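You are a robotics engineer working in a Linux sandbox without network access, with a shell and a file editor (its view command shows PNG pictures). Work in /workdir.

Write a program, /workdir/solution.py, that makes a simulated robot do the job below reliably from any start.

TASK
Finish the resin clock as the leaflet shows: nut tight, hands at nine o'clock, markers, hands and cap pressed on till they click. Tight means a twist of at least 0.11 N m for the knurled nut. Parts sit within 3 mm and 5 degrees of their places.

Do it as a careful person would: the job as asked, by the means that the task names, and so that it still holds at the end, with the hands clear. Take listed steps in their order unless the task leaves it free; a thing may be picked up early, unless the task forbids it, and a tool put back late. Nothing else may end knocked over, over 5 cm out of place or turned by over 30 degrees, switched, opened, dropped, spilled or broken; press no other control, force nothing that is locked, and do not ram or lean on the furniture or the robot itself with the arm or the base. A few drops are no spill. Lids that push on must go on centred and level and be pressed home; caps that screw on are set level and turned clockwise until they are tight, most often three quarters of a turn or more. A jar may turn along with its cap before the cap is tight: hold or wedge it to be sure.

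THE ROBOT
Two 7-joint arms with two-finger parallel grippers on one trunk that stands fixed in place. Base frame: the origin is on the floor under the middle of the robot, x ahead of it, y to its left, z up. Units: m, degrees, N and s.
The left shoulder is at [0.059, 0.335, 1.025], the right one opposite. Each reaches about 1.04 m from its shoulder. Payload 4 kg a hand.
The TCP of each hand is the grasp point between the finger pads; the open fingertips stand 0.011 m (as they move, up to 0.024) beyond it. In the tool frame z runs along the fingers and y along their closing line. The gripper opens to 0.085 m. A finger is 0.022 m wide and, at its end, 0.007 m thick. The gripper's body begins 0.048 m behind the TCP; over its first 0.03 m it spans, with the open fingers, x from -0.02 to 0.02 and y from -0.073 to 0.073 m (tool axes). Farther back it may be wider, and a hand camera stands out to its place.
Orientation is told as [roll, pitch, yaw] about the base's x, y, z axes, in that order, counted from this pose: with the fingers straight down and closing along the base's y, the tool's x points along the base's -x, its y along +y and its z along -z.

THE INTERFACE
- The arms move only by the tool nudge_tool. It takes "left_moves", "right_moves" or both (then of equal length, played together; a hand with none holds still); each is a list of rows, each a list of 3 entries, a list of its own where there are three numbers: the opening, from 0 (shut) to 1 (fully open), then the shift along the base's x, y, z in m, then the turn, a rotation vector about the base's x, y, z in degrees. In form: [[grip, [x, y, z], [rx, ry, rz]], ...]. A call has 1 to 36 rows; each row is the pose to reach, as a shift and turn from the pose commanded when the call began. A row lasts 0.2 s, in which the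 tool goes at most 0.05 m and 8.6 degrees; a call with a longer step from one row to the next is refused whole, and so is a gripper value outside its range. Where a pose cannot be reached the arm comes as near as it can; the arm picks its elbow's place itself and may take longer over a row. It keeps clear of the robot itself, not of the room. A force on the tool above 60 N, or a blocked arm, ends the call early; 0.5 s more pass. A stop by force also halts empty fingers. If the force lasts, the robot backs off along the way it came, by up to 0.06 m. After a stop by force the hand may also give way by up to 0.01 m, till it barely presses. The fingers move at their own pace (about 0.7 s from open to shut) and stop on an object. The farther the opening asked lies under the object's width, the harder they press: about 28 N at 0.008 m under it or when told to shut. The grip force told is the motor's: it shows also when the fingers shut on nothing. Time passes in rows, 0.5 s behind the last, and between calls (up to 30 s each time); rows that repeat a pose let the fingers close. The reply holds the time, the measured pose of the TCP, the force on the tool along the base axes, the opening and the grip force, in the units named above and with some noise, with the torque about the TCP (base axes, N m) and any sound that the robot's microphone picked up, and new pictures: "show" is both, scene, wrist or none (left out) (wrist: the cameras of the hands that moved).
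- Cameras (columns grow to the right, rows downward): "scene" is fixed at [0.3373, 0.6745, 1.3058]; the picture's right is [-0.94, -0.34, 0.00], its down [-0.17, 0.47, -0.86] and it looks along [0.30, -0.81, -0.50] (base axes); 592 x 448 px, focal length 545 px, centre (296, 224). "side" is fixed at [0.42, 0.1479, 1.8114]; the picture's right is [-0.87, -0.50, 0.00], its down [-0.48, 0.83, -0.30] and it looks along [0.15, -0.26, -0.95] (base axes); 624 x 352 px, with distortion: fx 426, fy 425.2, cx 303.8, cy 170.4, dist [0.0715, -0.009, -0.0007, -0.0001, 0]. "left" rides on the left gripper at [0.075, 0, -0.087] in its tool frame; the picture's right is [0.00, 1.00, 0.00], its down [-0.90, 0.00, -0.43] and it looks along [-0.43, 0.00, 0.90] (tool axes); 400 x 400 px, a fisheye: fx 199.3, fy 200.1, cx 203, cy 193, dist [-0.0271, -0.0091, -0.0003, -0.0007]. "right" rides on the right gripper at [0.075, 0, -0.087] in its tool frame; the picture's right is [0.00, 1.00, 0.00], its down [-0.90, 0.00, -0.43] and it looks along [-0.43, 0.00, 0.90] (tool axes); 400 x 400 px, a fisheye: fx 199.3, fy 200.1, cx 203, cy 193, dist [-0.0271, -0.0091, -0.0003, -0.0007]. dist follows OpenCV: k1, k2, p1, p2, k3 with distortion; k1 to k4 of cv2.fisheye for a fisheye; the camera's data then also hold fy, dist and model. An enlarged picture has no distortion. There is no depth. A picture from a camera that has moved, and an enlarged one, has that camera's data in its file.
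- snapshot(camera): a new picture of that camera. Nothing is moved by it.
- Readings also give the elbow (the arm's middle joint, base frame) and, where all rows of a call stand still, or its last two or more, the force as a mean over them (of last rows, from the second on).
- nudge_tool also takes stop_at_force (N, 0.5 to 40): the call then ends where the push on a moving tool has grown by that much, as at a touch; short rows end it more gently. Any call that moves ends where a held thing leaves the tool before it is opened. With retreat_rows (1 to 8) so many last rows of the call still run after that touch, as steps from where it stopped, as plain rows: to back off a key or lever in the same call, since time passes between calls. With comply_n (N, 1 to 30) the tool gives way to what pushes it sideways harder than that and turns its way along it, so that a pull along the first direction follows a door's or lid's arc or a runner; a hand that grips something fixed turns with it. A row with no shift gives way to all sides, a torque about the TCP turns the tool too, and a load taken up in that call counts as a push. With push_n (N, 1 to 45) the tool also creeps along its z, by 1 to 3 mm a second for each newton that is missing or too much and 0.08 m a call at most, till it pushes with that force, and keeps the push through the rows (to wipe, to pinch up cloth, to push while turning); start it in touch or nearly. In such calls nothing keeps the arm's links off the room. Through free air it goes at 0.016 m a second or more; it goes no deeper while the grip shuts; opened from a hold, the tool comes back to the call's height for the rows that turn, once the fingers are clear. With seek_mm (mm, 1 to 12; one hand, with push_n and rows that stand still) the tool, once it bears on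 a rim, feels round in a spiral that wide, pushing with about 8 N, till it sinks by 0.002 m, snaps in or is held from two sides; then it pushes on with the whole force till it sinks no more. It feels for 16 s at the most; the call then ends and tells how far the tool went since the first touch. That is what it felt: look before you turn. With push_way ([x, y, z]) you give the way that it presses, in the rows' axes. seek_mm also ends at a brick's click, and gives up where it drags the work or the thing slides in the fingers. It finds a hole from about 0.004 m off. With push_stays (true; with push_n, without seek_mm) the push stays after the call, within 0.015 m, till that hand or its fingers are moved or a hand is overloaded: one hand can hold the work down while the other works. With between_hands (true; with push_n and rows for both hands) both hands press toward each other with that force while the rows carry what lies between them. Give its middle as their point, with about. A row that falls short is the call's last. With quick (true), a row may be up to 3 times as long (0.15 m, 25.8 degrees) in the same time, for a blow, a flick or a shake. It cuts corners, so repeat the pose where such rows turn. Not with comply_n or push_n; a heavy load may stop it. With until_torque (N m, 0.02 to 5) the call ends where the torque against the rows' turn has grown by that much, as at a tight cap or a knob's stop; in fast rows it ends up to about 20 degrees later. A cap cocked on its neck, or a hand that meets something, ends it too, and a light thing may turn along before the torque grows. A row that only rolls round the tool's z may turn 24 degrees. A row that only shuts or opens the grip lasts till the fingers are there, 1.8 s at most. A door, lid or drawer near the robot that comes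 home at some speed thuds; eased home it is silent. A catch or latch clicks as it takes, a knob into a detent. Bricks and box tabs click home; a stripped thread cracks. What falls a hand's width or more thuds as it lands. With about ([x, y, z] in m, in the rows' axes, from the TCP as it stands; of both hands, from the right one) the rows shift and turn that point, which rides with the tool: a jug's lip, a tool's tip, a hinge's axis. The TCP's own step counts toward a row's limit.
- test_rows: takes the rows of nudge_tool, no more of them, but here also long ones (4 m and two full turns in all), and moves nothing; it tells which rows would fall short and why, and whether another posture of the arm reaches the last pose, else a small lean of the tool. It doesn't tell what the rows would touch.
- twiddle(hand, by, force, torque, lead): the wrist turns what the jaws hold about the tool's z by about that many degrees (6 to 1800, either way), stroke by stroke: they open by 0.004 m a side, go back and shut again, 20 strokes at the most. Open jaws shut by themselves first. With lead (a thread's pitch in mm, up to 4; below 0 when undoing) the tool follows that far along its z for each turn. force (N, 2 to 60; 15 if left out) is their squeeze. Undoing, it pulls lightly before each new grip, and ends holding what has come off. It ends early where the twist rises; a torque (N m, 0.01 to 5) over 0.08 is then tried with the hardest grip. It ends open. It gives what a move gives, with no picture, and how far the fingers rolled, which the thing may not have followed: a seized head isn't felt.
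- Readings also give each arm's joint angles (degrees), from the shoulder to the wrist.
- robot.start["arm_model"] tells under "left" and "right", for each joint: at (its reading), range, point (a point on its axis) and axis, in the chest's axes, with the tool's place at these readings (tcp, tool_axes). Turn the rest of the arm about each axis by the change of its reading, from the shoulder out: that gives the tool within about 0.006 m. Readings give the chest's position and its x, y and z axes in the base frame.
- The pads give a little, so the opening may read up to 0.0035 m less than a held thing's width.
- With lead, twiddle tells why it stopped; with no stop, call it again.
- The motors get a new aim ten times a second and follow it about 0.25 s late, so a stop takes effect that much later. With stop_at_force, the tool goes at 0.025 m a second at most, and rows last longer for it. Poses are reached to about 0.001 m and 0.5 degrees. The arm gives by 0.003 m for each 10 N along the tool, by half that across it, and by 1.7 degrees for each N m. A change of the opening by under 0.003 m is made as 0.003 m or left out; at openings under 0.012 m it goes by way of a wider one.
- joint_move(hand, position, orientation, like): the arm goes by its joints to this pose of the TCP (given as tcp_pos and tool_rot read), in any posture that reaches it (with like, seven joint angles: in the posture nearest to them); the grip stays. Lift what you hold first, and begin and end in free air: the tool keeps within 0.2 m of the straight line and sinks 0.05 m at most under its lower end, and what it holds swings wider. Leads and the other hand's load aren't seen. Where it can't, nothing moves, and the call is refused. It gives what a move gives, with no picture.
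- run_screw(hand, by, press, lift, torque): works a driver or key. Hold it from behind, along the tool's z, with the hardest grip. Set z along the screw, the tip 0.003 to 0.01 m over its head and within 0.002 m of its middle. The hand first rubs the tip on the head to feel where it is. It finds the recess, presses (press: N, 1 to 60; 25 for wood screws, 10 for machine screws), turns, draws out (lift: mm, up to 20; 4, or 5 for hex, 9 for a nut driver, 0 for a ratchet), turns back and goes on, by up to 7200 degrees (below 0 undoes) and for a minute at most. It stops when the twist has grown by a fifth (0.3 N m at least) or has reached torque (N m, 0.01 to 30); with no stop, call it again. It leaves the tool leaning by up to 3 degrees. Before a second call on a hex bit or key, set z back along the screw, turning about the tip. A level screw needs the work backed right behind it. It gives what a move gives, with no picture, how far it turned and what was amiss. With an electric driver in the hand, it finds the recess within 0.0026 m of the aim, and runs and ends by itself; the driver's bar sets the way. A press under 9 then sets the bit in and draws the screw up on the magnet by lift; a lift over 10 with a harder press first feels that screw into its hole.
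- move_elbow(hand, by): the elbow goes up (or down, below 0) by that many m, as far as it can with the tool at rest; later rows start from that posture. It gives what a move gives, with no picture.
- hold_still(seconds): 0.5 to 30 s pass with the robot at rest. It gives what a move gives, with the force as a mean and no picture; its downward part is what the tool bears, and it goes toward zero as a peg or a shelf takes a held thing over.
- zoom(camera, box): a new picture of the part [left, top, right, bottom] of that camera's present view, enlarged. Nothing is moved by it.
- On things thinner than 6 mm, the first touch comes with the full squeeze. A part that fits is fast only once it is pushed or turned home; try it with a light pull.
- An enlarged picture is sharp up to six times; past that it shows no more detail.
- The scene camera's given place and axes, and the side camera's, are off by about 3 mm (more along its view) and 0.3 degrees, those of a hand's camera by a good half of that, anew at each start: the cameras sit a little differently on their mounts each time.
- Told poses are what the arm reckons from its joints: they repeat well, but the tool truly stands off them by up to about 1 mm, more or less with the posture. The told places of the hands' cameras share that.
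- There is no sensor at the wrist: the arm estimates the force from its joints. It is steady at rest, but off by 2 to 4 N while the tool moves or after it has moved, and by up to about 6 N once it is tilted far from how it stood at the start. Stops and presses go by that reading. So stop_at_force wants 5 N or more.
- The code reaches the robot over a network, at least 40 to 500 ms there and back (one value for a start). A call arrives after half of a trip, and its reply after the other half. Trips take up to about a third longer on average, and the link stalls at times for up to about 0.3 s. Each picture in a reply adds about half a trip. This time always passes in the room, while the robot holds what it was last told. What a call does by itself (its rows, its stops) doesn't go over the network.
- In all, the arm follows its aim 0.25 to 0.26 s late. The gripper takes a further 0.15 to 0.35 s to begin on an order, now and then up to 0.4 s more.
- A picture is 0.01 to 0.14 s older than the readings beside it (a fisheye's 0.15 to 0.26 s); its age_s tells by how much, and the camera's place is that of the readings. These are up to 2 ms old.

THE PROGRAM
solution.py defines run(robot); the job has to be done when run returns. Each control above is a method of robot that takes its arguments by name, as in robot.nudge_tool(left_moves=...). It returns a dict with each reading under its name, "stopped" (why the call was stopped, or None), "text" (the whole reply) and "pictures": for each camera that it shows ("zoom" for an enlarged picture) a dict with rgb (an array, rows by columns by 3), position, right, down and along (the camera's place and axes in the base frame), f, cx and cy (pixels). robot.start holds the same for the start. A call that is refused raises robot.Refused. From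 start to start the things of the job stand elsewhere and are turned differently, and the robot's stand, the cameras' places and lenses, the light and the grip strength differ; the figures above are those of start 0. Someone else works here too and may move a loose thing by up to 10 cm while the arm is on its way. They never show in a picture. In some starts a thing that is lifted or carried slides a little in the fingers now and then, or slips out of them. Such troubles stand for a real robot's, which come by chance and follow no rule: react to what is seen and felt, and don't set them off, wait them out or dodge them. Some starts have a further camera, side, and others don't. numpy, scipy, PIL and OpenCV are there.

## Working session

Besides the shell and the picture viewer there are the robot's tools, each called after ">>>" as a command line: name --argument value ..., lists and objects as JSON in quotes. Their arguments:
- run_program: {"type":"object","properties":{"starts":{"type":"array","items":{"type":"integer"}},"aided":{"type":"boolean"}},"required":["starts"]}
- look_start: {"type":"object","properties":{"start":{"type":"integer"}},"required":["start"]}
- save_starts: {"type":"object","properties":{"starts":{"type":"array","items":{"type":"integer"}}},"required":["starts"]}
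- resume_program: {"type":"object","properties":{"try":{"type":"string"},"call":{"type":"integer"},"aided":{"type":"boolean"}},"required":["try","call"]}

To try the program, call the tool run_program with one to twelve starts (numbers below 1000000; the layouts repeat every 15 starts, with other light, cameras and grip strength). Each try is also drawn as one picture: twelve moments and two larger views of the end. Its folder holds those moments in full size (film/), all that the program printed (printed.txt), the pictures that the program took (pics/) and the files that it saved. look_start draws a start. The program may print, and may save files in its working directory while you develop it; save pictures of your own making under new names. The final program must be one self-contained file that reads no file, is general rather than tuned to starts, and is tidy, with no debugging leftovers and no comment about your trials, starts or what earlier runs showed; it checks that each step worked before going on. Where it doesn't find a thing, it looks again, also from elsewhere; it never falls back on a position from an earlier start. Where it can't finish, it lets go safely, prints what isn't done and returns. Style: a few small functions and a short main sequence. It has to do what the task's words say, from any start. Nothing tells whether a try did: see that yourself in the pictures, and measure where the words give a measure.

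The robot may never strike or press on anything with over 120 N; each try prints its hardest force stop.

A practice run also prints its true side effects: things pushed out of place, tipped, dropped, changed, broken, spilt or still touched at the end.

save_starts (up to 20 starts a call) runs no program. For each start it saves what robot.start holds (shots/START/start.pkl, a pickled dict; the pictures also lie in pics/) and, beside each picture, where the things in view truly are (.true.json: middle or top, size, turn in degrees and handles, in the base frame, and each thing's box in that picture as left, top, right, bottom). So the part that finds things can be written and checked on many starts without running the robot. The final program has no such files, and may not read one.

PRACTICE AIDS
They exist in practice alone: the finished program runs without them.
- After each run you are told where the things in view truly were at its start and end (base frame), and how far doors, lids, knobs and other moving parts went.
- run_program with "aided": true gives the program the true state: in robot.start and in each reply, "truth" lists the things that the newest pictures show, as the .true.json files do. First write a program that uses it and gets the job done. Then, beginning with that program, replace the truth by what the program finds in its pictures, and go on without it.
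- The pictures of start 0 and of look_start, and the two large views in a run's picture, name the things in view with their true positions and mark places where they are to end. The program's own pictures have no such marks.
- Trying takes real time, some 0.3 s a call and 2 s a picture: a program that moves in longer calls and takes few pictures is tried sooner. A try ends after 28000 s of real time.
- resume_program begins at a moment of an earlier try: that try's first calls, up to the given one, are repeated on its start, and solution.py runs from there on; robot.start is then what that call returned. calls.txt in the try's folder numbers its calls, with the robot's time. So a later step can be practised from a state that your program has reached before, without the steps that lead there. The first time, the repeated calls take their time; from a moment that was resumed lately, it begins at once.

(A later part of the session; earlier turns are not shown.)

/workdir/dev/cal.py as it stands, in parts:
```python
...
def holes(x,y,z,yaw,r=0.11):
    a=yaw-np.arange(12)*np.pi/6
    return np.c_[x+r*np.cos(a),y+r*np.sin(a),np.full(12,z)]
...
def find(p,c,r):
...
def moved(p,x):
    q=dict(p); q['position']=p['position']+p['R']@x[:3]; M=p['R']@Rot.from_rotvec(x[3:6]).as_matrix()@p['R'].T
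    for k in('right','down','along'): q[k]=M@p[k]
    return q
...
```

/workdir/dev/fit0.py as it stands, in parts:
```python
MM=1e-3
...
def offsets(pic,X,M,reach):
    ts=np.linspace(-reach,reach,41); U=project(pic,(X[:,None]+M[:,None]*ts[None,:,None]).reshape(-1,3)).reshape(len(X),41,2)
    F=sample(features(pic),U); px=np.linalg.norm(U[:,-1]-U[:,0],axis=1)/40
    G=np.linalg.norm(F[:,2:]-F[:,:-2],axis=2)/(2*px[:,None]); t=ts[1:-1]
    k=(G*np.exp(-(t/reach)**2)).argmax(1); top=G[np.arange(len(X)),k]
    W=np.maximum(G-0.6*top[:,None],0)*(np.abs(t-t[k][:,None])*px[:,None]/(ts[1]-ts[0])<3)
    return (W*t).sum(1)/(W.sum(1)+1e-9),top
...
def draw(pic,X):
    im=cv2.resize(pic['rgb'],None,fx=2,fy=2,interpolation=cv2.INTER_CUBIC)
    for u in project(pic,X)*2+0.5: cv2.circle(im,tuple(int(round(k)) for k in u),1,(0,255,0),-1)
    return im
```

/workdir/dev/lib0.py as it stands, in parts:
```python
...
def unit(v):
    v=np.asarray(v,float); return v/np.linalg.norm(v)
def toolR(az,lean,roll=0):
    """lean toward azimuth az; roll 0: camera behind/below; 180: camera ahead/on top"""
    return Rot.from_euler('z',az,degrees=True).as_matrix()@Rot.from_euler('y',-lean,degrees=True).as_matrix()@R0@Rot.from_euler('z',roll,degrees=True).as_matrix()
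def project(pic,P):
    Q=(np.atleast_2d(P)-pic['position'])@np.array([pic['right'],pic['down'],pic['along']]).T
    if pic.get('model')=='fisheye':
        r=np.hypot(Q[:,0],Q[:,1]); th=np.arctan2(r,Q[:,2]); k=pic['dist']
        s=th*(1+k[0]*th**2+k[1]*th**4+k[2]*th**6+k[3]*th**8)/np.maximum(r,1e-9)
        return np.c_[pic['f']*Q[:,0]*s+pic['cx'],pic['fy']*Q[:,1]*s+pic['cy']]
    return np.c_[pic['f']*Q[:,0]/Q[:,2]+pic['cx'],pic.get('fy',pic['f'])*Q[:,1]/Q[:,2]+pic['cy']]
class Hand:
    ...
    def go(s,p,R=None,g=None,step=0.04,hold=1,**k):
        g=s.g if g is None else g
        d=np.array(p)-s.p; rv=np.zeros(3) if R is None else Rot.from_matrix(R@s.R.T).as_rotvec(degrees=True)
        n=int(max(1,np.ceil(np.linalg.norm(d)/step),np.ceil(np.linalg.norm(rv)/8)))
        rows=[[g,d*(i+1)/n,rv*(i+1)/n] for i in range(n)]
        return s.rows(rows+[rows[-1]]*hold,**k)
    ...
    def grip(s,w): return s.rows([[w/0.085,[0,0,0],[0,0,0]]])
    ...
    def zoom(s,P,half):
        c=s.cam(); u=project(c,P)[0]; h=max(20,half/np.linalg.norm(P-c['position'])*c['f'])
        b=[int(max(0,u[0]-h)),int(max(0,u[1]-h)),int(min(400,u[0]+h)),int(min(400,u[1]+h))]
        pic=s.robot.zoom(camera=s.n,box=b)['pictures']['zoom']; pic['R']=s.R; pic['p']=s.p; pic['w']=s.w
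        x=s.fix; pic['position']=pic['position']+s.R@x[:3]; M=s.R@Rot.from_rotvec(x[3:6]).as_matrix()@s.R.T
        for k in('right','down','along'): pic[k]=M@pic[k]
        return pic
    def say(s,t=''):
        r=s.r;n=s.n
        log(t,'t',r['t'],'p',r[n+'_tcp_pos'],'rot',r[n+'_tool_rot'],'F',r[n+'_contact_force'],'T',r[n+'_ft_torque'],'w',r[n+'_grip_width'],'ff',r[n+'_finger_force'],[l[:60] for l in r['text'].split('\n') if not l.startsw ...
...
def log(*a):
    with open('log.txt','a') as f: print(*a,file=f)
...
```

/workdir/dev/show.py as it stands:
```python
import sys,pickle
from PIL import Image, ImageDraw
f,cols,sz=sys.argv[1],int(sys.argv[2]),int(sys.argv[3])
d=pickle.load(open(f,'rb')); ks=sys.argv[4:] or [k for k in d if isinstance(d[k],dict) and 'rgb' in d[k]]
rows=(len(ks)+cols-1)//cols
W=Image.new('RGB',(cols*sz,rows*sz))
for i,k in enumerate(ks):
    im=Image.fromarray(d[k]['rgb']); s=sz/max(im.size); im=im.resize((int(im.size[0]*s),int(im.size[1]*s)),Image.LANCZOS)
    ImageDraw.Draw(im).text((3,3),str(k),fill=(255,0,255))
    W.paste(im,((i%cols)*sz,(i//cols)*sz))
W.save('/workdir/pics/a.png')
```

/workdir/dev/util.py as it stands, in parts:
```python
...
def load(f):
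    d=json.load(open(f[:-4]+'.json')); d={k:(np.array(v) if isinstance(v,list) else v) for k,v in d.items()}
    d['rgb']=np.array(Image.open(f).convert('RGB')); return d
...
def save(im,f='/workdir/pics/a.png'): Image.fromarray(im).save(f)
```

```bash
cd /workdir; d=$(ls -d runs/*|tail -1); cat $d/log.txt; python3 dev/show.py $d/out.pkl 3 400
```

```text
a [0.559  0.0703 0.759 ] [ 1.  -0.6  0. ] [-0.95   0.313 -0.003] 0.87
at t 16.2 p [0.5708, 0.0662, 0.7769] rot [0.0, 0.0, -18.0] F [-1.1, -0.8, 0.5] T [0.02, -0.19, 0.17] w 0.0164 ff 0.0 []
gripped t 17.7 p [0.5708, 0.0662, 0.7768] rot [0.0, 0.0, -18.0] F [-1.0, -0.4, 0.3] T [-0.03, -0.18, 0.17] w 0.0056 ff 26.2 []
b [0.5596 0.0706 0.8179] [ 0.5 -0.1 -2. ] [-0.957  0.289  0.041] 0.78
[0.01192908 0.00030082 0.01981822] [ 0.9989347  -0.02093944 -0.04112177] ([0.557, 0.071, 0.82], 81.0, 92, [0.811, 0.828])
mid t 25.5 p [0.6003, -0.0001, 0.8697] rot [0.0, -0.1, 89.8] F [1.1, 0.7, -1.3] T [-0.17, 0.38, -0.01] w 0.0056 ff 26.1 []
present t 29.1 p [0.6197, -0.1079, 0.8355] rot [0.0, 45.0, 90.0] F [1.0, 2.0, -1.4] T [-0.3, 0.39, 0.23] w 0.0056 ff 25.9 []
[2.3, 65.3, -42.1, 70.1, -8.4, 35.8, 78.6]
near t 32.8 p [0.6193, -0.1693, 0.8689] rot [-44.9, 0.2, 180.0] F [-1.5, 0.3, 0.5] T [0.1, -0.1, 0.08] w 0.0259 ff 0.1 []
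[-27.5, 58.5, -42.5, 79.5, -12.4, 52.1, 9.4]
c [ 0.6187 -0.129   0.83  ] [-0.7  1.3  0.1] [ 0.022 -0.688  0.725] 0.37
around t 37.9 p [0.6195, -0.1462, 0.8487] rot [-43.2, -0.7, -179.2] F [0.8, -0.2, -0.6] T [0.07, 0.02, 0.32] w 0.0259 ff 0.0 []
   left t 37.9 p [0.6197, -0.1079, 0.8354] rot [0.0, 45.0, 90.0] F [0.3, 1.2, 0.1] T [-0.14, 0.29, 0.12] w 0.0056 ff 26.2 []
d [ 0.6177 -0.1288  0.8301] [-1.   0.2  0.1] [ 0.012 -0.687  0.727] 0.41
taken t 40.2 p [0.6195, -0.1458, 0.849] rot [-43.3, -0.7, -179.1] F [0.4, -0.4, -1.1] T [0.37, -0.04, 0.35] w 0.014 ff 22.8 []
   left t 40.2 p [0.6196, -0.1082, 0.8351] rot [0.0, 45.0, 90.1] F [0.8, 0.3, -1.0] T [-0.11, 0.32, 0.09] w 0.0056 ff 26.3 []
let go t 41.7 p [0.6199, -0.1075, 0.8359] rot [0.0, 45.0, 90.1] F [1.2, 0.6, 0.6] T [-0.09, 0.33, 0.0] w 0.0199 ff 0.0 []
e [ 0.6187 -0.1575  0.8581] [-1.1 -0.3 -0.4] [ 0.035 -0.674  0.737] 0.38
([0.62, -0.159, 0.861], 105.0, 47, [0.848, 0.873]) [ 0.61980195 -0.15820082  0.85960833] [-0.00029518  0.00079531  0.02529785] [ 0.00251738  0.00329402 -0.99999141]
over t 54.3 p [0.6365, -0.1835, 0.8105] rot [-0.2, 0.1, 179.6] F [0.4, 0.3, -0.7] T [-0.11, 0.01, 0.13] w 0.0136 ff 23.6 []
([0.637, -0.184, 0.788], 100.0, 3, [0.778, 0.798])
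touch t 57.4 p [0.6366, -0.184, 0.8037] rot [-0.2, 0.2, 179.6] F [-0.1, 0.1, 0.7] T [-0.01, -0.04, 0.23] w 0.0136 ff 22.5 ['stopped in row 7 (right hand): the force on the tool changed']
push t 59.9 p [0.6369, -0.1837, 0.7983] rot [-0.1, 0.1, 179.6] F [-9.1, -2.4, 21.5] T [-0.08, 0.04, 0.16] w 0.0136 ff 23.1 ['heard: snap']
([0.637, -0.184, 0.776], 99.0, 5, [0.766, 0.786])
([0.637, -0.184, 0.776], 99.0, 5, [0.766, 0.787])
f [ 0.6344 -0.1839  0.7742] [-2.1  0.1  0.2] [-0.002 -0.004  1.   ] 0.91
touch t 70.3 p [0.6369, -0.1836, 0.8099] rot [-0.1, 0.1, 179.6] F [0.3, -0.5, 2.2] T [0.0, 0.2, 0.08] w 0.0 ff 23.2 ['stopped in row 6 (right hand): the force on the tool changed']
push t 72.8 p [0.6365, -0.1828, 0.8083] rot [-0.1, 0.2, 179.6] F [-10.0, -1.9, 25.2] T [-0.28, 0.35, 0.08] w 0.0 ff 17.7 []
([0.637, -0.184, 0.775], 99.0, 1, [0.766, 0.785])
```

View /workdir/pics/a.png

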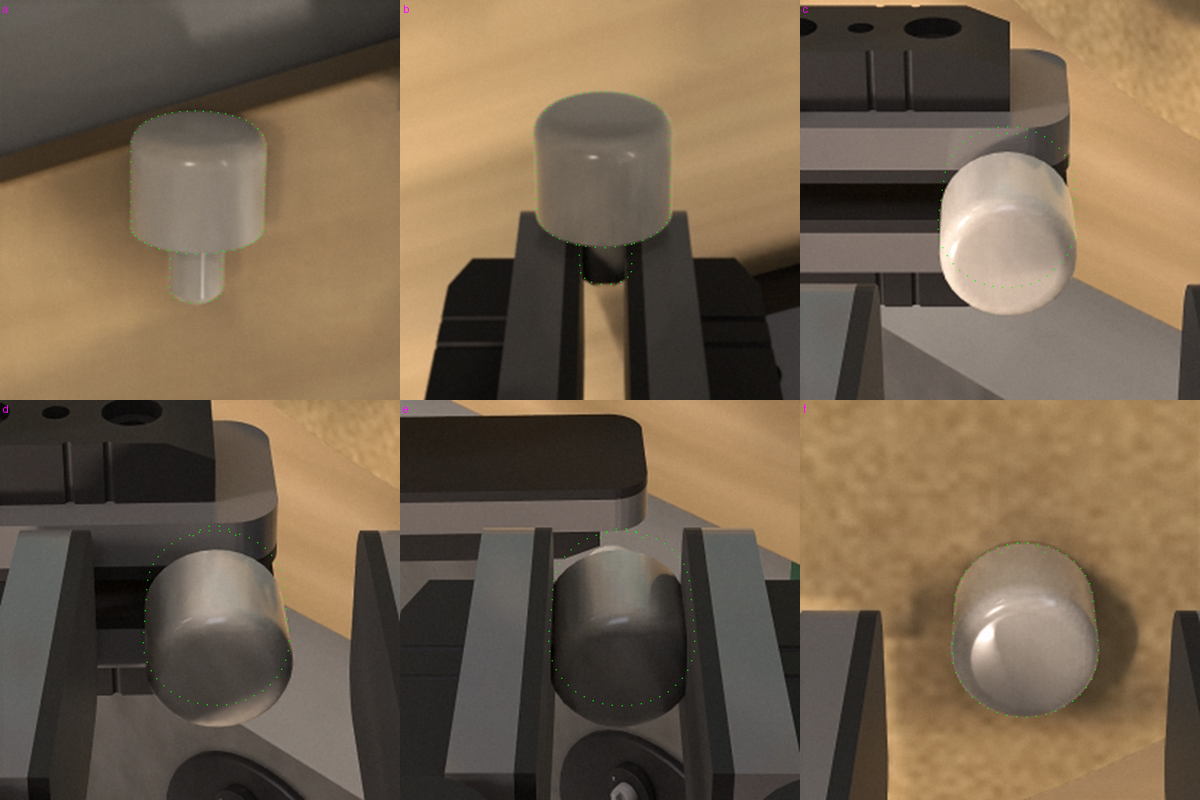

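```bash
cd /workdir
cat > dev/e.py <<'E'
def run(robot):
    L,R=Hand(robot,'left'),Hand(robot,'right')
    out={}
    disc=[t for t in robot.start['truth'] if t['name']=='centre disc'][0]['centre']
    C=np.array([0.73,disc[1]-0.21,0.774])
    for H,O,sg in((R,L,-1),(L,R,1)):
        O.go([0.45,-sg*0.42,1.05])
        H.go([0.6,C[1]+sg*0.2,0.92],toolR(0,0,-sg*90));H.go([0.58,C[1]+sg*0.16,0.83],toolR(0,0,180))
        for w in(0.085,0.05,0.016):
            H.grip(w);ws=[robot.hold_still(seconds=0.5)[H.n+'_grip_width'] for i in range(3)];log(H.n,w,H.w,ws)
            for j,y in enumerate([-1,1] if w>0.03 else [0]):
                out[H.n[0]+'f%d_%d'%(w*1000,j)]=H.zoom(H.p+H.R@[0,y*w/2,0.012],0.022)
        H.grip(0.085)
        for i,(x,y,z,az,lean,roll) in enumerate([(0.62,0.05,0.92,0,10,180),(0.65,0.05,0.9,0,10,90),(0.67,0.05,0.9,0,10,20),(0.65,0.05,0.9,0,10,150),(0.65,0.05,0.9,0,10,270),(0.68,0.0,0.88,0,50,180),(0.65,0.0,0.9,-90,45,90),(0.66,-0.08,0.88,-60,50,120),(0.64,0.02,0.88,0,15,180)]):
            H.go([x,C[1]+sg*y,z],toolR(az*sg,lean,-sg*roll if i not in (6,7) else -sg*(roll+90 if i==6 else 180))); H.say('v%d'%i)
            out[H.n[0]+'v%d'%i]=H.zoom(C,0.125)
    pickle.dump(out,open('out.pkl','wb'))
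E
cat dev/lib0.py dev/fit0.py dev/e.py > solution.py
```

```text
(no output)
```

>>> run_program --starts '[0,4,8,9]' --aided true

```text
start 0: the program ran to its end; ended at 137 s after 80 calls; force stops 0; side effects: none; picture: runs/009_start0/film.png
truly, at the start (base frame, m): centre disc middle [0.785, 0.08, 0.762], turned -90.0 degrees; brass washer middle [0.785, 0.15, 0.761], turned -90.0 degrees; brass marker middle [0.626, -0.579, 0.75], turned 168.0 degrees; brass marker middle [0.599, -0.509, 0.762], turned -171.0 degrees; brass marker middle [0.527, -0.411, 0.75], turned 78.0 degrees; brass marker middle [0.603, -0.321, 0.762], turned 97.0 degrees; white marker middle [0.695, 0.075, 0.765], turned -90.0 degrees; white marker middle [0.695, 0.125, 0.765], turned -90.0 degrees; white marker middle [0.741, 0.158, 0.759], turned 72.0 degrees; white marker middle [0.664, 0.213, 0.759], turned 54.0 degrees; white marker middle [0.557, 0.07, 0.759], turned 84.0 degrees; white marker middle [0.555, 0.103, 0.759], turned -16.0 degrees; white marker middle [0.606, 0.18, 0.759], turned 42.0 degrees; white marker middle [0.59, 0.243, 0.759], turned 70.0 degrees; knurled nut middle [0.769, 0.28, 0.75], turned -3.0 degrees; hour hand middle [0.705, -0.374, 0.763], turned 90.0 degrees
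truly, at the end (base frame, m): centre disc middle [0.785, 0.08, 0.762], turned -90.0 degrees; brass washer middle [0.785, 0.15, 0.761], turned -90.0 degrees; brass marker middle [0.626, -0.579, 0.75], turned 168.0 degrees; brass marker middle [0.599, -0.509, 0.762], turned -171.0 degrees; brass marker middle [0.527, -0.411, 0.75], turned 78.0 degrees; brass marker middle [0.603, -0.321, 0.762], turned 97.0 degrees; white marker middle [0.695, 0.075, 0.765], turned -90.0 degrees; white marker middle [0.695, 0.125, 0.765], turned -90.0 degrees; white marker middle [0.741, 0.158, 0.759], turned 72.0 degrees; white marker middle [0.664, 0.213, 0.759], turned 54.0 degrees; white marker middle [0.557, 0.07, 0.759], turned 84.0 degrees; white marker middle [0.555, 0.103, 0.759], turned -16.0 degrees; white marker middle [0.606, 0.18, 0.759], turned 42.0 degrees; white marker middle [0.59, 0.243, 0.759], turned 70.0 degrees; knurled nut middle [0.769, 0.28, 0.75], turned -3.0 degrees; hour hand middle [0.705, -0.374, 0.763], turned 90.0 degrees

start 4: the program ran to its end; ended at 105 s after 80 calls; force stops 0; side effects: none; picture: runs/009_start4/film.png
truly, at the start (base frame, m): centre disc middle [0.785, 0.13, 0.762], turned -90.0 degrees; brass washer middle [0.785, 0.2, 0.761], turned -90.0 degrees; brass marker middle [0.533, -0.396, 0.75], turned 91.0 degrees; brass marker middle [0.582, -0.363, 0.762], turned -108.0 degrees; brass marker middle [0.568, -0.306, 0.762], turned -17.0 degrees; brass marker middle [0.655, -0.256, 0.762], turned 67.0 degrees; white marker middle [0.695, 0.125, 0.765], turned -90.0 degrees; white marker middle [0.721, 0.171, 0.759], turned -63.0 degrees; white marker middle [0.695, 0.225, 0.765], turned -90.0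 degrees; white marker middle [0.725, 0.278, 0.759], turned 57.0 degrees; white marker middle [0.665, 0.091, 0.759], turned 31.0 degrees; white marker middle [0.542, 0.137, 0.749], turned -69.0 degrees; white marker middle [0.584, 0.204, 0.759], turned 8.0 degrees; white marker middle [0.598, 0.241, 0.759], turned -22.0 degrees; knurled nut middle [0.785, 0.265, 0.756], turned -90.0 degrees; hour hand middle [0.705, -0.324, 0.763], turned 90.0 degrees
truly, at the end (base frame, m): centre disc middle [0.785, 0.13, 0.762], turned -90.0 degrees; brass washer middle [0.785, 0.2, 0.761], turned -90.0 degrees; brass marker middle [0.533, -0.396, 0.75], turned 91.0 degrees; brass marker middle [0.582, -0.363, 0.762], turned -108.0 degrees; brass marker middle [0.568, -0.306, 0.762], turned -17.0 degrees; brass marker middle [0.655, -0.256, 0.762], turned 67.0 degrees; white marker middle [0.695, 0.125, 0.765], turned -90.0 degrees; white marker middle [0.721, 0.171, 0.759], turned -63.0 degrees; white marker middle [0.695, 0.225, 0.765], turned -90.0 degrees; white marker middle [0.725, 0.278, 0.759], turned 57.0 degrees; white marker middle [0.665, 0.091, 0.759], turned 31.0 degrees; white marker middle [0.542, 0.137, 0.749], turned -69.0 degrees; white marker middle [0.584, 0.204, 0.759], turned 8.0 degrees; white marker middle [0.598, 0.241, 0.759], turned -22.0 degrees; knurled nut middle [0.785, 0.265, 0.756], turned -90.0 degrees; hour hand middle [0.705, -0.324, 0.763], turned 90.0 degrees

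start 8: the program ran to its end; ended at 120 s after 80 calls; force stops 0; side effects: none; picture: runs/009_start8/film.png
truly, at the start (base frame, m): centre disc middle [0.785, 0.08, 0.762], turned -90.0 degrees; brass washer middle [0.785, 0.15, 0.761], turned -90.0 degrees; brass marker middle [0.59, -0.451, 0.762], turned -139.0 degrees; brass marker middle [0.63, -0.435, 0.766], turned -90.0 degrees; brass marker middle [0.567, -0.366, 0.762], turned 28.0 degrees; brass marker middle [0.58, -0.323, 0.762], turned -150.0 degrees; white marker middle [0.695, 0.075, 0.765], turned -90.0 degrees; white marker middle [0.72, 0.133, 0.759], turned 108.0 degrees; white marker middle [0.723, 0.182, 0.759], turned -168.0 degrees; white marker middle [0.67, 0.319, 0.749], turned 157.0 degrees; white marker middle [0.604, 0.054, 0.759], turned 16.0 degrees; white marker middle [0.649, 0.131, 0.759], turned -10.0 degrees; white marker middle [0.577, 0.2, 0.759], turned 84.0 degrees; white marker middle [0.58, 0.237, 0.759], turned 36.0 degrees; knurled nut middle [0.785, 0.241, 0.756], turned 57.0 degrees; hour hand middle [0.705, -0.374, 0.763], turned 90.0 degrees
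truly, at the end (base frame, m): centre disc middle [0.785, 0.08, 0.762], turned -90.0 degrees; brass washer middle [0.785, 0.15, 0.761], turned -90.0 degrees; brass marker middle [0.59, -0.451, 0.762], turned -139.0 degrees; brass marker middle [0.63, -0.435, 0.766], turned -90.0 degrees; brass marker middle [0.567, -0.366, 0.762], turned 28.0 degrees; brass marker middle [0.58, -0.323, 0.762], turned -150.0 degrees; white marker middle [0.695, 0.075, 0.765], turned -90.0 degrees; white marker middle [0.72, 0.133, 0.759], turned 108.0 degrees; white marker middle [0.723, 0.182, 0.759], turned -168.0 degrees; white marker middle [0.67, 0.319, 0.749], turned 157.0 degrees; white marker middle [0.604, 0.054, 0.759], turned 16.0 degrees; white marker middle [0.649, 0.131, 0.759], turned -10.0 degrees; white marker middle [0.577, 0.2, 0.759], turned 84.0 degrees; white marker middle [0.58, 0.237, 0.759], turned 36.0 degrees; knurled nut middle [0.785, 0.241, 0.756], turned 57.0 degrees; hour hand middle [0.705, -0.374, 0.763], turned 90.0 degrees

start 9: the program ran to its end; ended at 109 s after 80 calls; force stops 0; side effects: none; picture: runs/009_start9/film.png
truly, at the start (base frame, m): centre disc middle [0.785, 0.13, 0.762], turned -90.0 degrees; brass washer middle [0.785, 0.2, 0.761], turned -90.0 degrees; brass marker middle [0.553, -0.453, 0.762], turned 167.0 degrees; brass marker middle [0.56, -0.416, 0.762], turned 75.0 degrees; brass marker middle [0.553, -0.341, 0.762], turned 9.0 degrees; brass marker middle [0.607, -0.243, 0.762], turned -71.0 degrees; white marker middle [0.695, 0.125, 0.765], turned -90.0 degrees; white marker middle [0.66, 0.153, 0.759], turned -14.0 degrees; white marker middle [0.727, 0.204, 0.759], turned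 -90.0 degrees; white marker middle [0.669, 0.317, 0.759], turned -169.0 degrees; white marker middle [0.521, 0.08, 0.747], turned 139.0 degrees; white marker middle [0.54, 0.152, 0.75], turned -79.0 degrees; white marker middle [0.63, 0.225, 0.765], turned -90.0 degrees; white marker middle [0.625, 0.339, 0.747], turned -136.0 degrees; knurled nut middle [0.784, 0.293, 0.756], turned -126.0 degrees; hour hand middle [0.705, -0.324, 0.763], turned 90.0 degrees
truly, at the end (base frame, m): centre disc middle [0.785, 0.13, 0.762], turned -90.0 degrees; brass washer middle [0.785, 0.2, 0.761], turned -90.0 degrees; brass marker middle [0.553, -0.453, 0.762], turned 167.0 degrees; brass marker middle [0.56, -0.416, 0.762], turned 75.0 degrees; brass marker middle [0.553, -0.341, 0.762], turned 9.0 degrees; brass marker middle [0.607, -0.243, 0.762], turned -71.0 degrees; white marker middle [0.695, 0.125, 0.765], turned -90.0 degrees; white marker middle [0.66, 0.153, 0.759], turned -14.0 degrees; white marker middle [0.727, 0.204, 0.759], turned -90.0 degrees; white marker middle [0.669, 0.317, 0.759], turned -169.0 degrees; white marker middle [0.521, 0.08, 0.747], turned 139.0 degrees; white marker middle [0.54, 0.152, 0.75], turned -79.0 degrees; white marker middle [0.63, 0.225, 0.765], turned -90.0 degrees; white marker middle [0.625, 0.339, 0.747], turned -136.0 degrees; knurled nut middle [0.784, 0.293, 0.756], turned -126.0 degrees; hour hand middle [0.705, -0.324, 0.763], turned 90.0 degrees
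```

```bash
cd /workdir; grep -v '^v' runs/009_start*/log.txt | cut -c1-90 | awk 'NR%2==1'; grep -h '^v' runs/009_start*/log.txt | grep -v '\[\]$' | cut -c1-60,120-; cat > dev/cal2.py <<'E'
from cal import *
X={}
for s,y0 in((0,-0.13),(4,-0.08),(8,-0.13),(9,-0.08)):
    d=pickle.load(open(f'/workdir/runs/009_start{s}/out.pkl','rb'))
    for h in 'lr':
        obs=[]
        for i in range(9):
            p=d[f'{h}v{i}']
            for j,c in enumerate(holes(0.73,y0,0.774,0,0.108)):
                o=find(p,c,0.004 if j%3==0 else 0.003)
                if o: obs.append((p,j,o[0],i))
        def res(x):
            H=holes(*x[6:10],0.108); return np.concatenate([project(moved(p,x),H[j])[0]-u for p,j,u,i in obs]+[x[:3]*100,x[3:6]*50])
        r=least_squares(res,np.r_[np.zeros(6),0.73,y0,0.774,0],loss='soft_l1',f_scale=0.3,x_scale=0.001)
        x=r.x;X[s,h]=x;print(s,h,len(obs),'t',(x[:3]*1000).round(2),'r',np.degrees(x[3:6]).round(2),'dial',((x[6:9]-[0.73,y0,0.774])*1000).round(1),np.degrees(x[9]).round(2),'med',np.median(abs(r.fun)).round(2),end=' ')
        E=[]
        for i in range(9):
            o=[(p,j,u) for p,j,u,k in obs if k==i]
            if len(o)>5:
                s2=least_squares(lambda y:np.concatenate([project(moved(p,x),holes(*y,0.108)[j])[0]-u for p,j,u in o]),x[6:10],loss='soft_l1',f_scale=0.3,x_scale=0.001);E.append(s2.x-x[6:10])
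        print((np.std(E,0)*1000).round(2))
pickle.dump(X,open('/workdir/dev/X.pkl','wb'))
exec(open('/workdir/dev/fit0.py').read())
def pads(p,tip,hw=11,rc=3.5,t=6.5):
    w=p['w']*500; X=[];M=[]; E=p['R'].T@(p['position']-p['p'])/MM
    for sg in(1,-1):
        ph=np.linspace(0,np.pi/2,5)
        pts=[([x,sg*w,tip],[1,0,0]) for x in np.arange(-hw+rc,hw-rc,1.0)]+[([-hw+rc-rc*np.sin(a),sg*w,tip-rc+rc*np.cos(a)],[np.cos(a),0,np.sin(a)]) for a in ph]+[([-hw,sg*w,z],[0,0,1]) for z in np.arange(tip-rc-15,tip-rc,1.0)]
        al=np.radians(31)
        pts+=[([hw-rc+rc*np.cos(al),sg*(w+y),tip-rc+rc*np.sin(al)],[0,1,0]) for y in np.arange(0.7,t-0.5,0.5)]
        for P,T in pts: X.append(P);M.append(unit(np.cross(T,E-P)))
    return p['p']+np.array(X)@p['R'].T*MM,np.array(M)@p['R'].T
ims=[]
for s,h in((0,'r'),(8,'l')):
    d=pickle.load(open(f'/workdir/runs/009_start{s}/out.pkl','rb'))
    for k,tip in(('f85_0',11),('f50_1',21),('f16_0',24)):
        p=moved(d[h+k],X[s,h]); ims.append(draw(p,pads(p,tip)[0])[100:700,100:700])
save(np.vstack([np.hstack(ims[:3]),np.hstack(ims[3:])]))
E
cd dev; python3 cal2.py
```

```text
runs/009_start0/log.txt:right 0.085 0.0851 [0.0851, 0.0851, 0.0851]
runs/009_start0/log.txt:right 0.016 0.0164 [0.0164, 0.0164, 0.0164]
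runs/009_start0/log.txt:left 0.05 0.0504 [0.0504, 0.0504, 0.0504]
runs/009_start4/log.txt:right 0.085 0.0853 [0.0853, 0.0853, 0.0853]
runs/009_start4/log.txt:right 0.016 0.0166 [0.0166, 0.0166, 0.0166]
runs/009_start4/log.txt:left 0.05 0.0504 [0.0504, 0.0504, 0.0504]
runs/009_start8/log.txt:right 0.085 0.0853 [0.0853, 0.0853, 0.0853]
runs/009_start8/log.txt:right 0.016 0.016 [0.016, 0.016, 0.016]
runs/009_start8/log.txt:left 0.05 0.0504 [0.0504, 0.0504, 0.0504]
runs/009_start9/log.txt:right 0.085 0.0851 [0.0851, 0.0851, 0.0851]
runs/009_start9/log.txt:right 0.016 0.0163 [0.0163, 0.0163, 0.0163]
runs/009_start9/log.txt:left 0.05 0.0505 [0.0505, 0.0505, 0.0505]
v8 t 104.6 p [0.6414, -0.0721, 0.8791] rot [1.6, 18.7, 173.9 ['left hand out of reach, approached as far as the arm can: ro']
v8 t 108.5 p [0.642, -0.0703, 0.8803] rot [2.1, 18.6, 174.3]['left hand out of reach, approached as far as the arm can: ro']
0 l 24 t [0.91 0.38 0.73] r [ 0.08 -0.1   0.15] dial [ 0.3  0.4 -0. ] 0.16 med 0.08 [0.07 0.05 0.03 0.12]
0 r 51 t [ 1.64 -1.42  2.01] r [ 0.14 -0.19  0.1 ] dial [-1.6  0.9 -2. ] 0.1 med 0.16 [0.16 0.28 0.2  0.22]
4 l 45 t [ 2.73 -0.79 -2.04] r [-0.35 -0.01  0.1 ] dial [-0.4 -0.5  1.4] -0.27 med 0.2 [0.1  0.24 0.43 1.49]
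4 r 50 t [-0.25  2.51 -2.01] r [0.12 0.01 0.33] dial [-1.4 -0.2 -2.1] -0.23 med 0.14 [0.18 0.53 0.27 1.41]
8 l 27 t [ 1.42 -1.49 -1.24] r [-0.27  0.14 -0.01] dial [-0.  -0.2 -0.9] -0.05 med 0.21 [0.21 0.16 0.22 0.98]
8 r 39 t [-0.34  0.01 -1.29] r [ 0.09  0.03 -0.04] dial [-0.8 -1.3 -1. ] -0.13 med 0.1 [0.05 0.05 0.16 0.27]
9 l 35 t [ 0.38 -1.4  -0.04] r [0.18 0.18 0.01] dial [-0.1 -0.3 -0.3] 0.3 med 0.18 [0.08 0.07 0.35 1.17]
9 r 54 t [-0.41  1.02  3.48] r [0.11 0.13 0.25] dial [-0.3 -1.  -2.2] -0.07 med 0.18 [0.29 0.31 0.48 1.35]
```

View /workdir/pics/a.png

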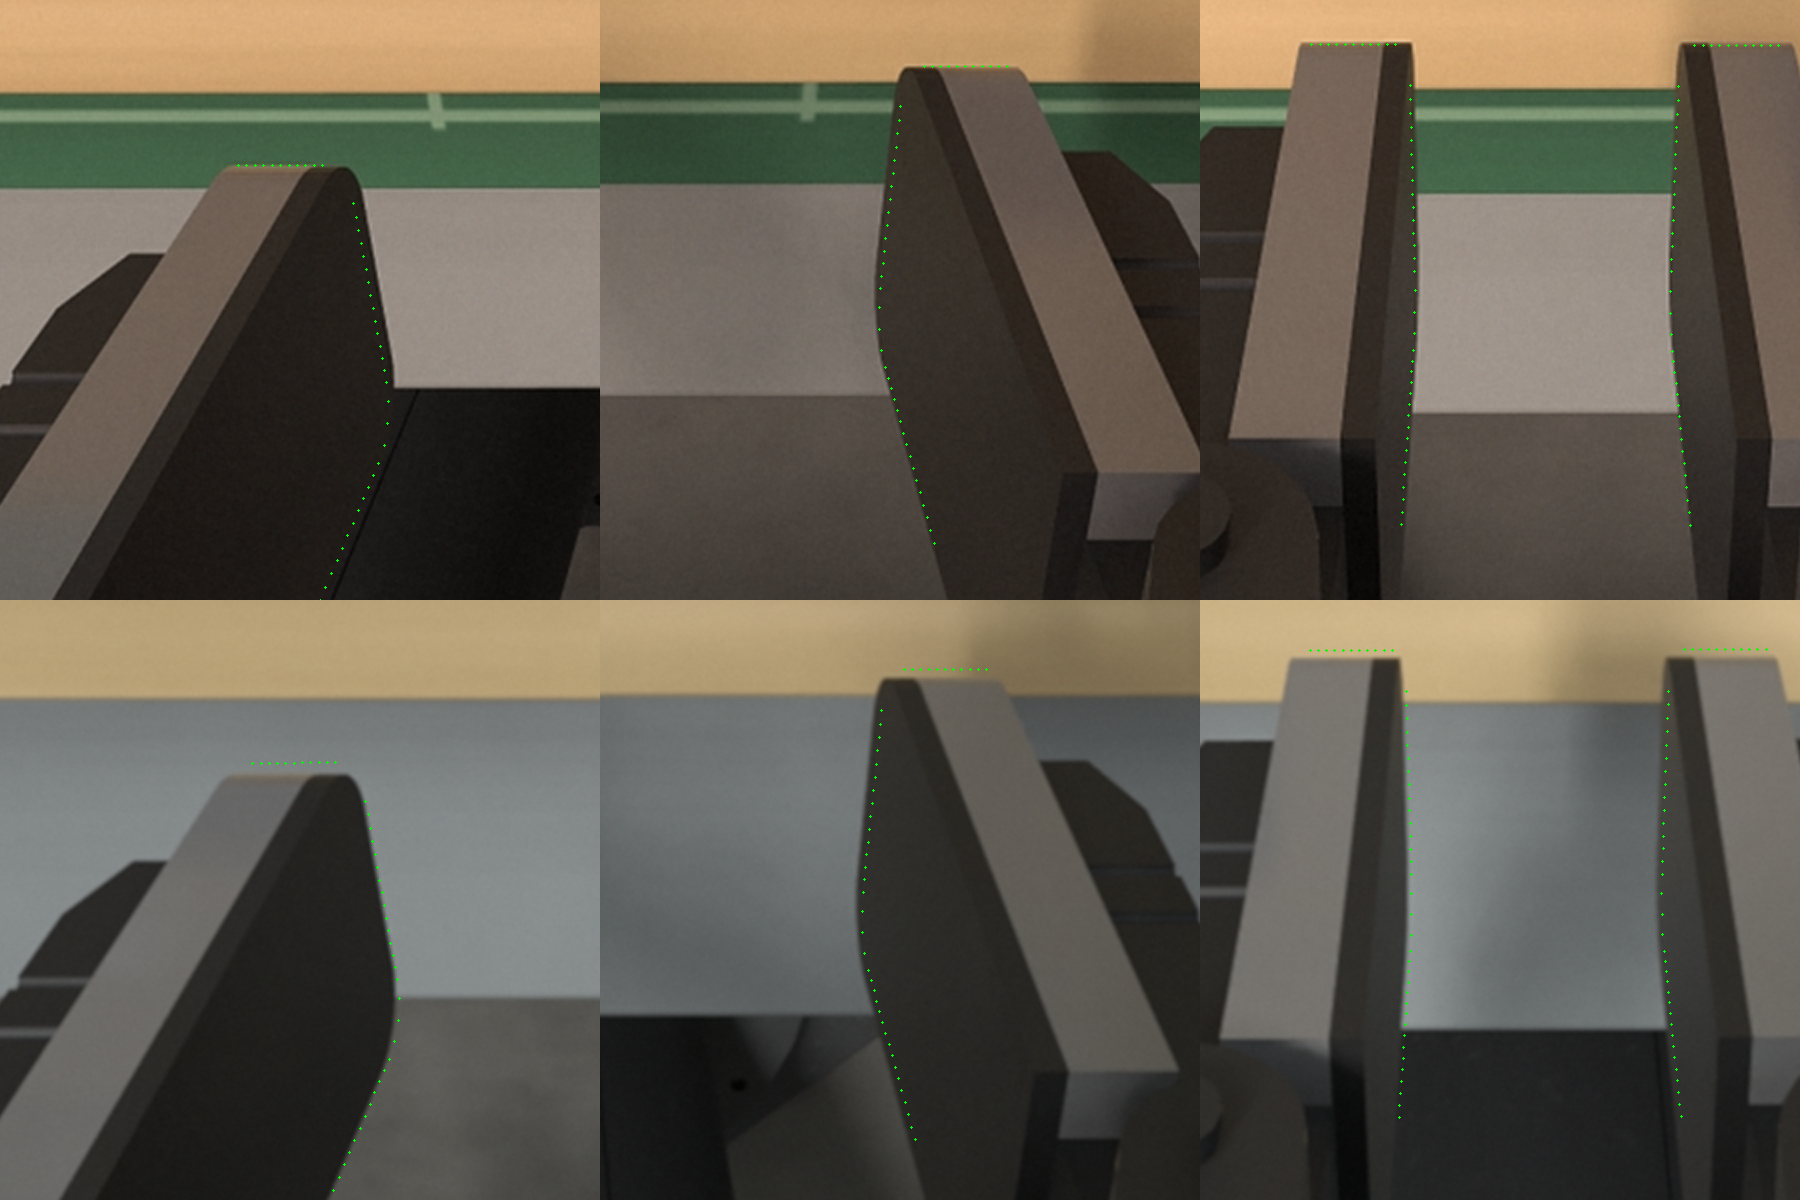

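```bash
cd /workdir/dev; cat > cal3.py <<'E'
from cal import *
exec(open('/workdir/dev/fit0.py').read())
def pads(p,tip,dw,hw=11,rc=3.5,t=6.5):
    w=p['w']*500+dw; X=[];M=[]; E=p['R'].T@(p['position']-p['p'])/MM
    for sg in(1,-1):
        ph=np.linspace(0,np.pi/2,5)
        pts=[([x,sg*w,tip],[1,0,0]) for x in np.arange(-hw+rc,hw-rc-1,1.0)]+[([-hw,sg*w,z],[0,0,1]) for z in np.arange(tip-rc-8,tip-rc,1.0)]
        al=np.radians(31)
        pts+=[([hw-rc+rc*np.cos(al),sg*(w+y),tip-rc+rc*np.sin(al)],[0,1,0]) for y in np.arange(0.7,t-0.5,0.35)]
        for P,T in pts: X.append(P);M.append(unit(np.cross(T,E-P)))
    X=p['p']+np.array(X)@p['R'].T*MM;M=np.array(M)@p['R'].T;u=project(p,X);k=(u>10).all(1)&(u<390).all(1)
    return X[k],M[k]
TIP={85:11.0,50:21.0,16:24.0,40:22.3,14:24.0}
def fingercal(ps,tips,dw):
    x=np.zeros(6)
    for reach in(4,3,1.5,0.7,0.5):
        J=[];r=[];K=[]
        for k,p in ps.items():
            q=moved(p,x);X,M=pads(q,tips[k[0]],dw);d,s=offsets(q,X,M,reach*MM)
            J.append(-np.c_[M@p['R'],np.cross(X-q['position'],M)@p['R']]);r.append(d);K+=[k]*len(d)
        J=np.vstack(J);r=np.concatenate(r);P=(0.3*MM/np.array([0.01]*3+[0.002]*3))**2;y=np.zeros(6)
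        for i in range(5):
            w=1/(1+((r-J@y)/(0.25*reach*MM))**2);y=np.linalg.solve((J.T*w)@J+np.diag(P),J.T@(w*r)-P*x)
        x=x+y
    return x,r-J@y
D={s:pickle.load(open(f'/workdir/runs/009_start{s}/out.pkl','rb')) for s in(0,4,8,9)}
# exact tool pose from the camera
for s,d in D.items():
    for h in 'lr':
        ks=[k for k in d if k[0]==h];C=lambda p:np.array([p['right'],p['down'],p['along']]).T
        cR=Rot.from_matrix([d[k]['R'].T@C(d[k]) for k in ks]).mean().as_matrix();cp=np.mean([d[k]['R'].T@(d[k]['position']-d[k]['p']) for k in ks],0)
        if s in(0,4):print(cp.round(5),Rot.from_matrix(cR).as_euler('xyz',degrees=True).round(2))
        for k in ks: d[k]['R']=Rot.from_matrix(C(d[k])@cR.T).as_matrix();d[k]['p']=d[k]['position']-d[k]['R']@cp
PS={(s,h):{(int(k[2:4]),k[-1]):p for k,p in d.items() if k[:2]==h+'f'} for s,d in D.items() for h in 'lr'}
def total(v):
    tips={85:v[0],50:v[1],16:24};return np.concatenate([np.clip(fingercal(ps,tips,v[2])[1],-3e-4,3e-4)[:300] for ps in PS.values()])*1000
from scipy.optimize import minimize
r=minimize(lambda v:np.mean(total(v)**2),[11,21,-0.2],method='Nelder-Mead',options=dict(maxfev=40,initial_simplex=[[11,21,-0.2],[11.3,21,-0.2],[11,21.3,-0.2],[11,21,-0.4]]));print(r.x,r.fun**0.5)
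v=r.x;X0=pickle.load(open('X.pkl','rb'));XF={}
for (s,h),ps in PS.items():
    x,res=fingercal(ps,{85:v[0],50:v[1],16:24},v[2]);XF[s,h]=x
    y0={0:-0.13,4:-0.08,8:-0.13,9:-0.08}[s];E=[]
    for i in range(9):
        p=moved(D[s][f'{h}v{i}'],x)
        o=[(j,find(p,c,0.004 if j%3==0 else 0.003)) for j,c in enumerate(holes(0.73,y0,0.774,0,0.108))];o=[(j,u[0]) for j,u in o if u]
        if len(o)>4:
            s2=least_squares(lambda y:np.concatenate([project(p,holes(*y,0.108)[j])[0]-u for j,u in o]),[0.73,y0,0.774,0],loss='soft_l1',f_scale=0.3,x_scale=0.001);E.append(s2.x-[0.73,y0,0.774,0])
    print(s,h,(x[:3]*1000).round(2),np.degrees(x[3:]).round(2),'mv',(X0[s,h][:3]*1000).round(2),np.degrees(X0[s,h][3:6]).round(2),len(E),'dial',(np.mean(E,0)*1000).round(1),(np.std(E,0)*1000).round(1))
print(np.mean(list(XF.values()),0)*1000)
E
time python3 cal3.py
```

```text
[ 7.511e-02  3.000e-05 -8.723e-02] [-2.550e+01 -3.000e-02  8.995e+01]
[ 0.07441 -0.00043 -0.08628] [-2.549e+01 -3.000e-02  8.993e+01]
[ 0.07511 -0.      -0.08743] [-2.548e+01  1.000e-02  9.002e+01]
[ 0.07435 -0.00033 -0.08636] [-2.545e+01  3.000e-02  9.003e+01]
[ 1.08817189e+01  2.07280513e+01 -1.46037853e-02] 0.10849731065927609
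0 l [ 1.03 -0.12  0.84] [-0.05 -0.01  0.1 ] mv [0.91 0.38 0.73] [ 0.08 -0.1   0.15] 3 dial [ 0.4  0.5 -0.2  3. ] [0.4 0.3 0.2 1. ]
0 r [ 2.11 -1.69  0.44] [-0.02  0.    0.02] mv [ 1.64 -1.42  2.01] [ 0.14 -0.19  0.1 ] 6 dial [-1.7  1.2 -1.6  2.8] [0.8 1.  2.  1. ]
4 l [ 2.78 -0.37 -0.65] [-0.03 -0.01  0.03] mv [ 2.73 -0.79 -2.04] [-0.35 -0.01  0.1 ] 6 dial [ 0.  -0.4  0.4 -1.4] [0.6 0.7 0.7 1.8]
4 r [ 1.13  1.65 -2.73] [-0.01  0.01 -0.  ] mv [-0.25  2.51 -2.01] [0.12 0.01 0.33] 5 dial [-1.6  0.2 -1.5  0.2] [0.9 1.  0.5 1. ]
8 l [ 2.48 -0.76 -1.31] [-0.09  0.    0.13] mv [ 1.42 -1.49 -1.24] [-0.27  0.14 -0.01] 3 dial [-0.3 -0.2 -0.5 -1.9] [0.2 0.3 0.5 1.2]
8 r [ 0.78 -0.37 -1.64] [ 0.03  0.03 -0.04] mv [-0.34  0.01 -1.29] [ 0.09  0.03 -0.04] 4 dial [-0.9 -1.2 -0.5 -2.3] [0.6 0.8 0.5 0.6]
9 l [ 1.18 -2.08  0.59] [-0.06 -0.    0.11] mv [ 0.38 -1.4  -0.04] [0.18 0.18 0.01] 4 dial [ 0.  -0.3 -0.9  3.2] [0.3 0.1 0.8 1.6]
9 r [1.45 0.12 1.94] [-0.02  0.03  0.03] mv [-0.41  1.02  3.48] [0.11 0.13 0.25] 5 dial [-0.6 -0.8 -0.5  1.5] [1.2 0.7 0.6 1.8]
[ 1.61829177 -0.45312866 -0.31568744 -0.55281886  0.10439593  0.78269149]
real	1m34.325s
user	1m17.620s
sys	0m16.848s
```

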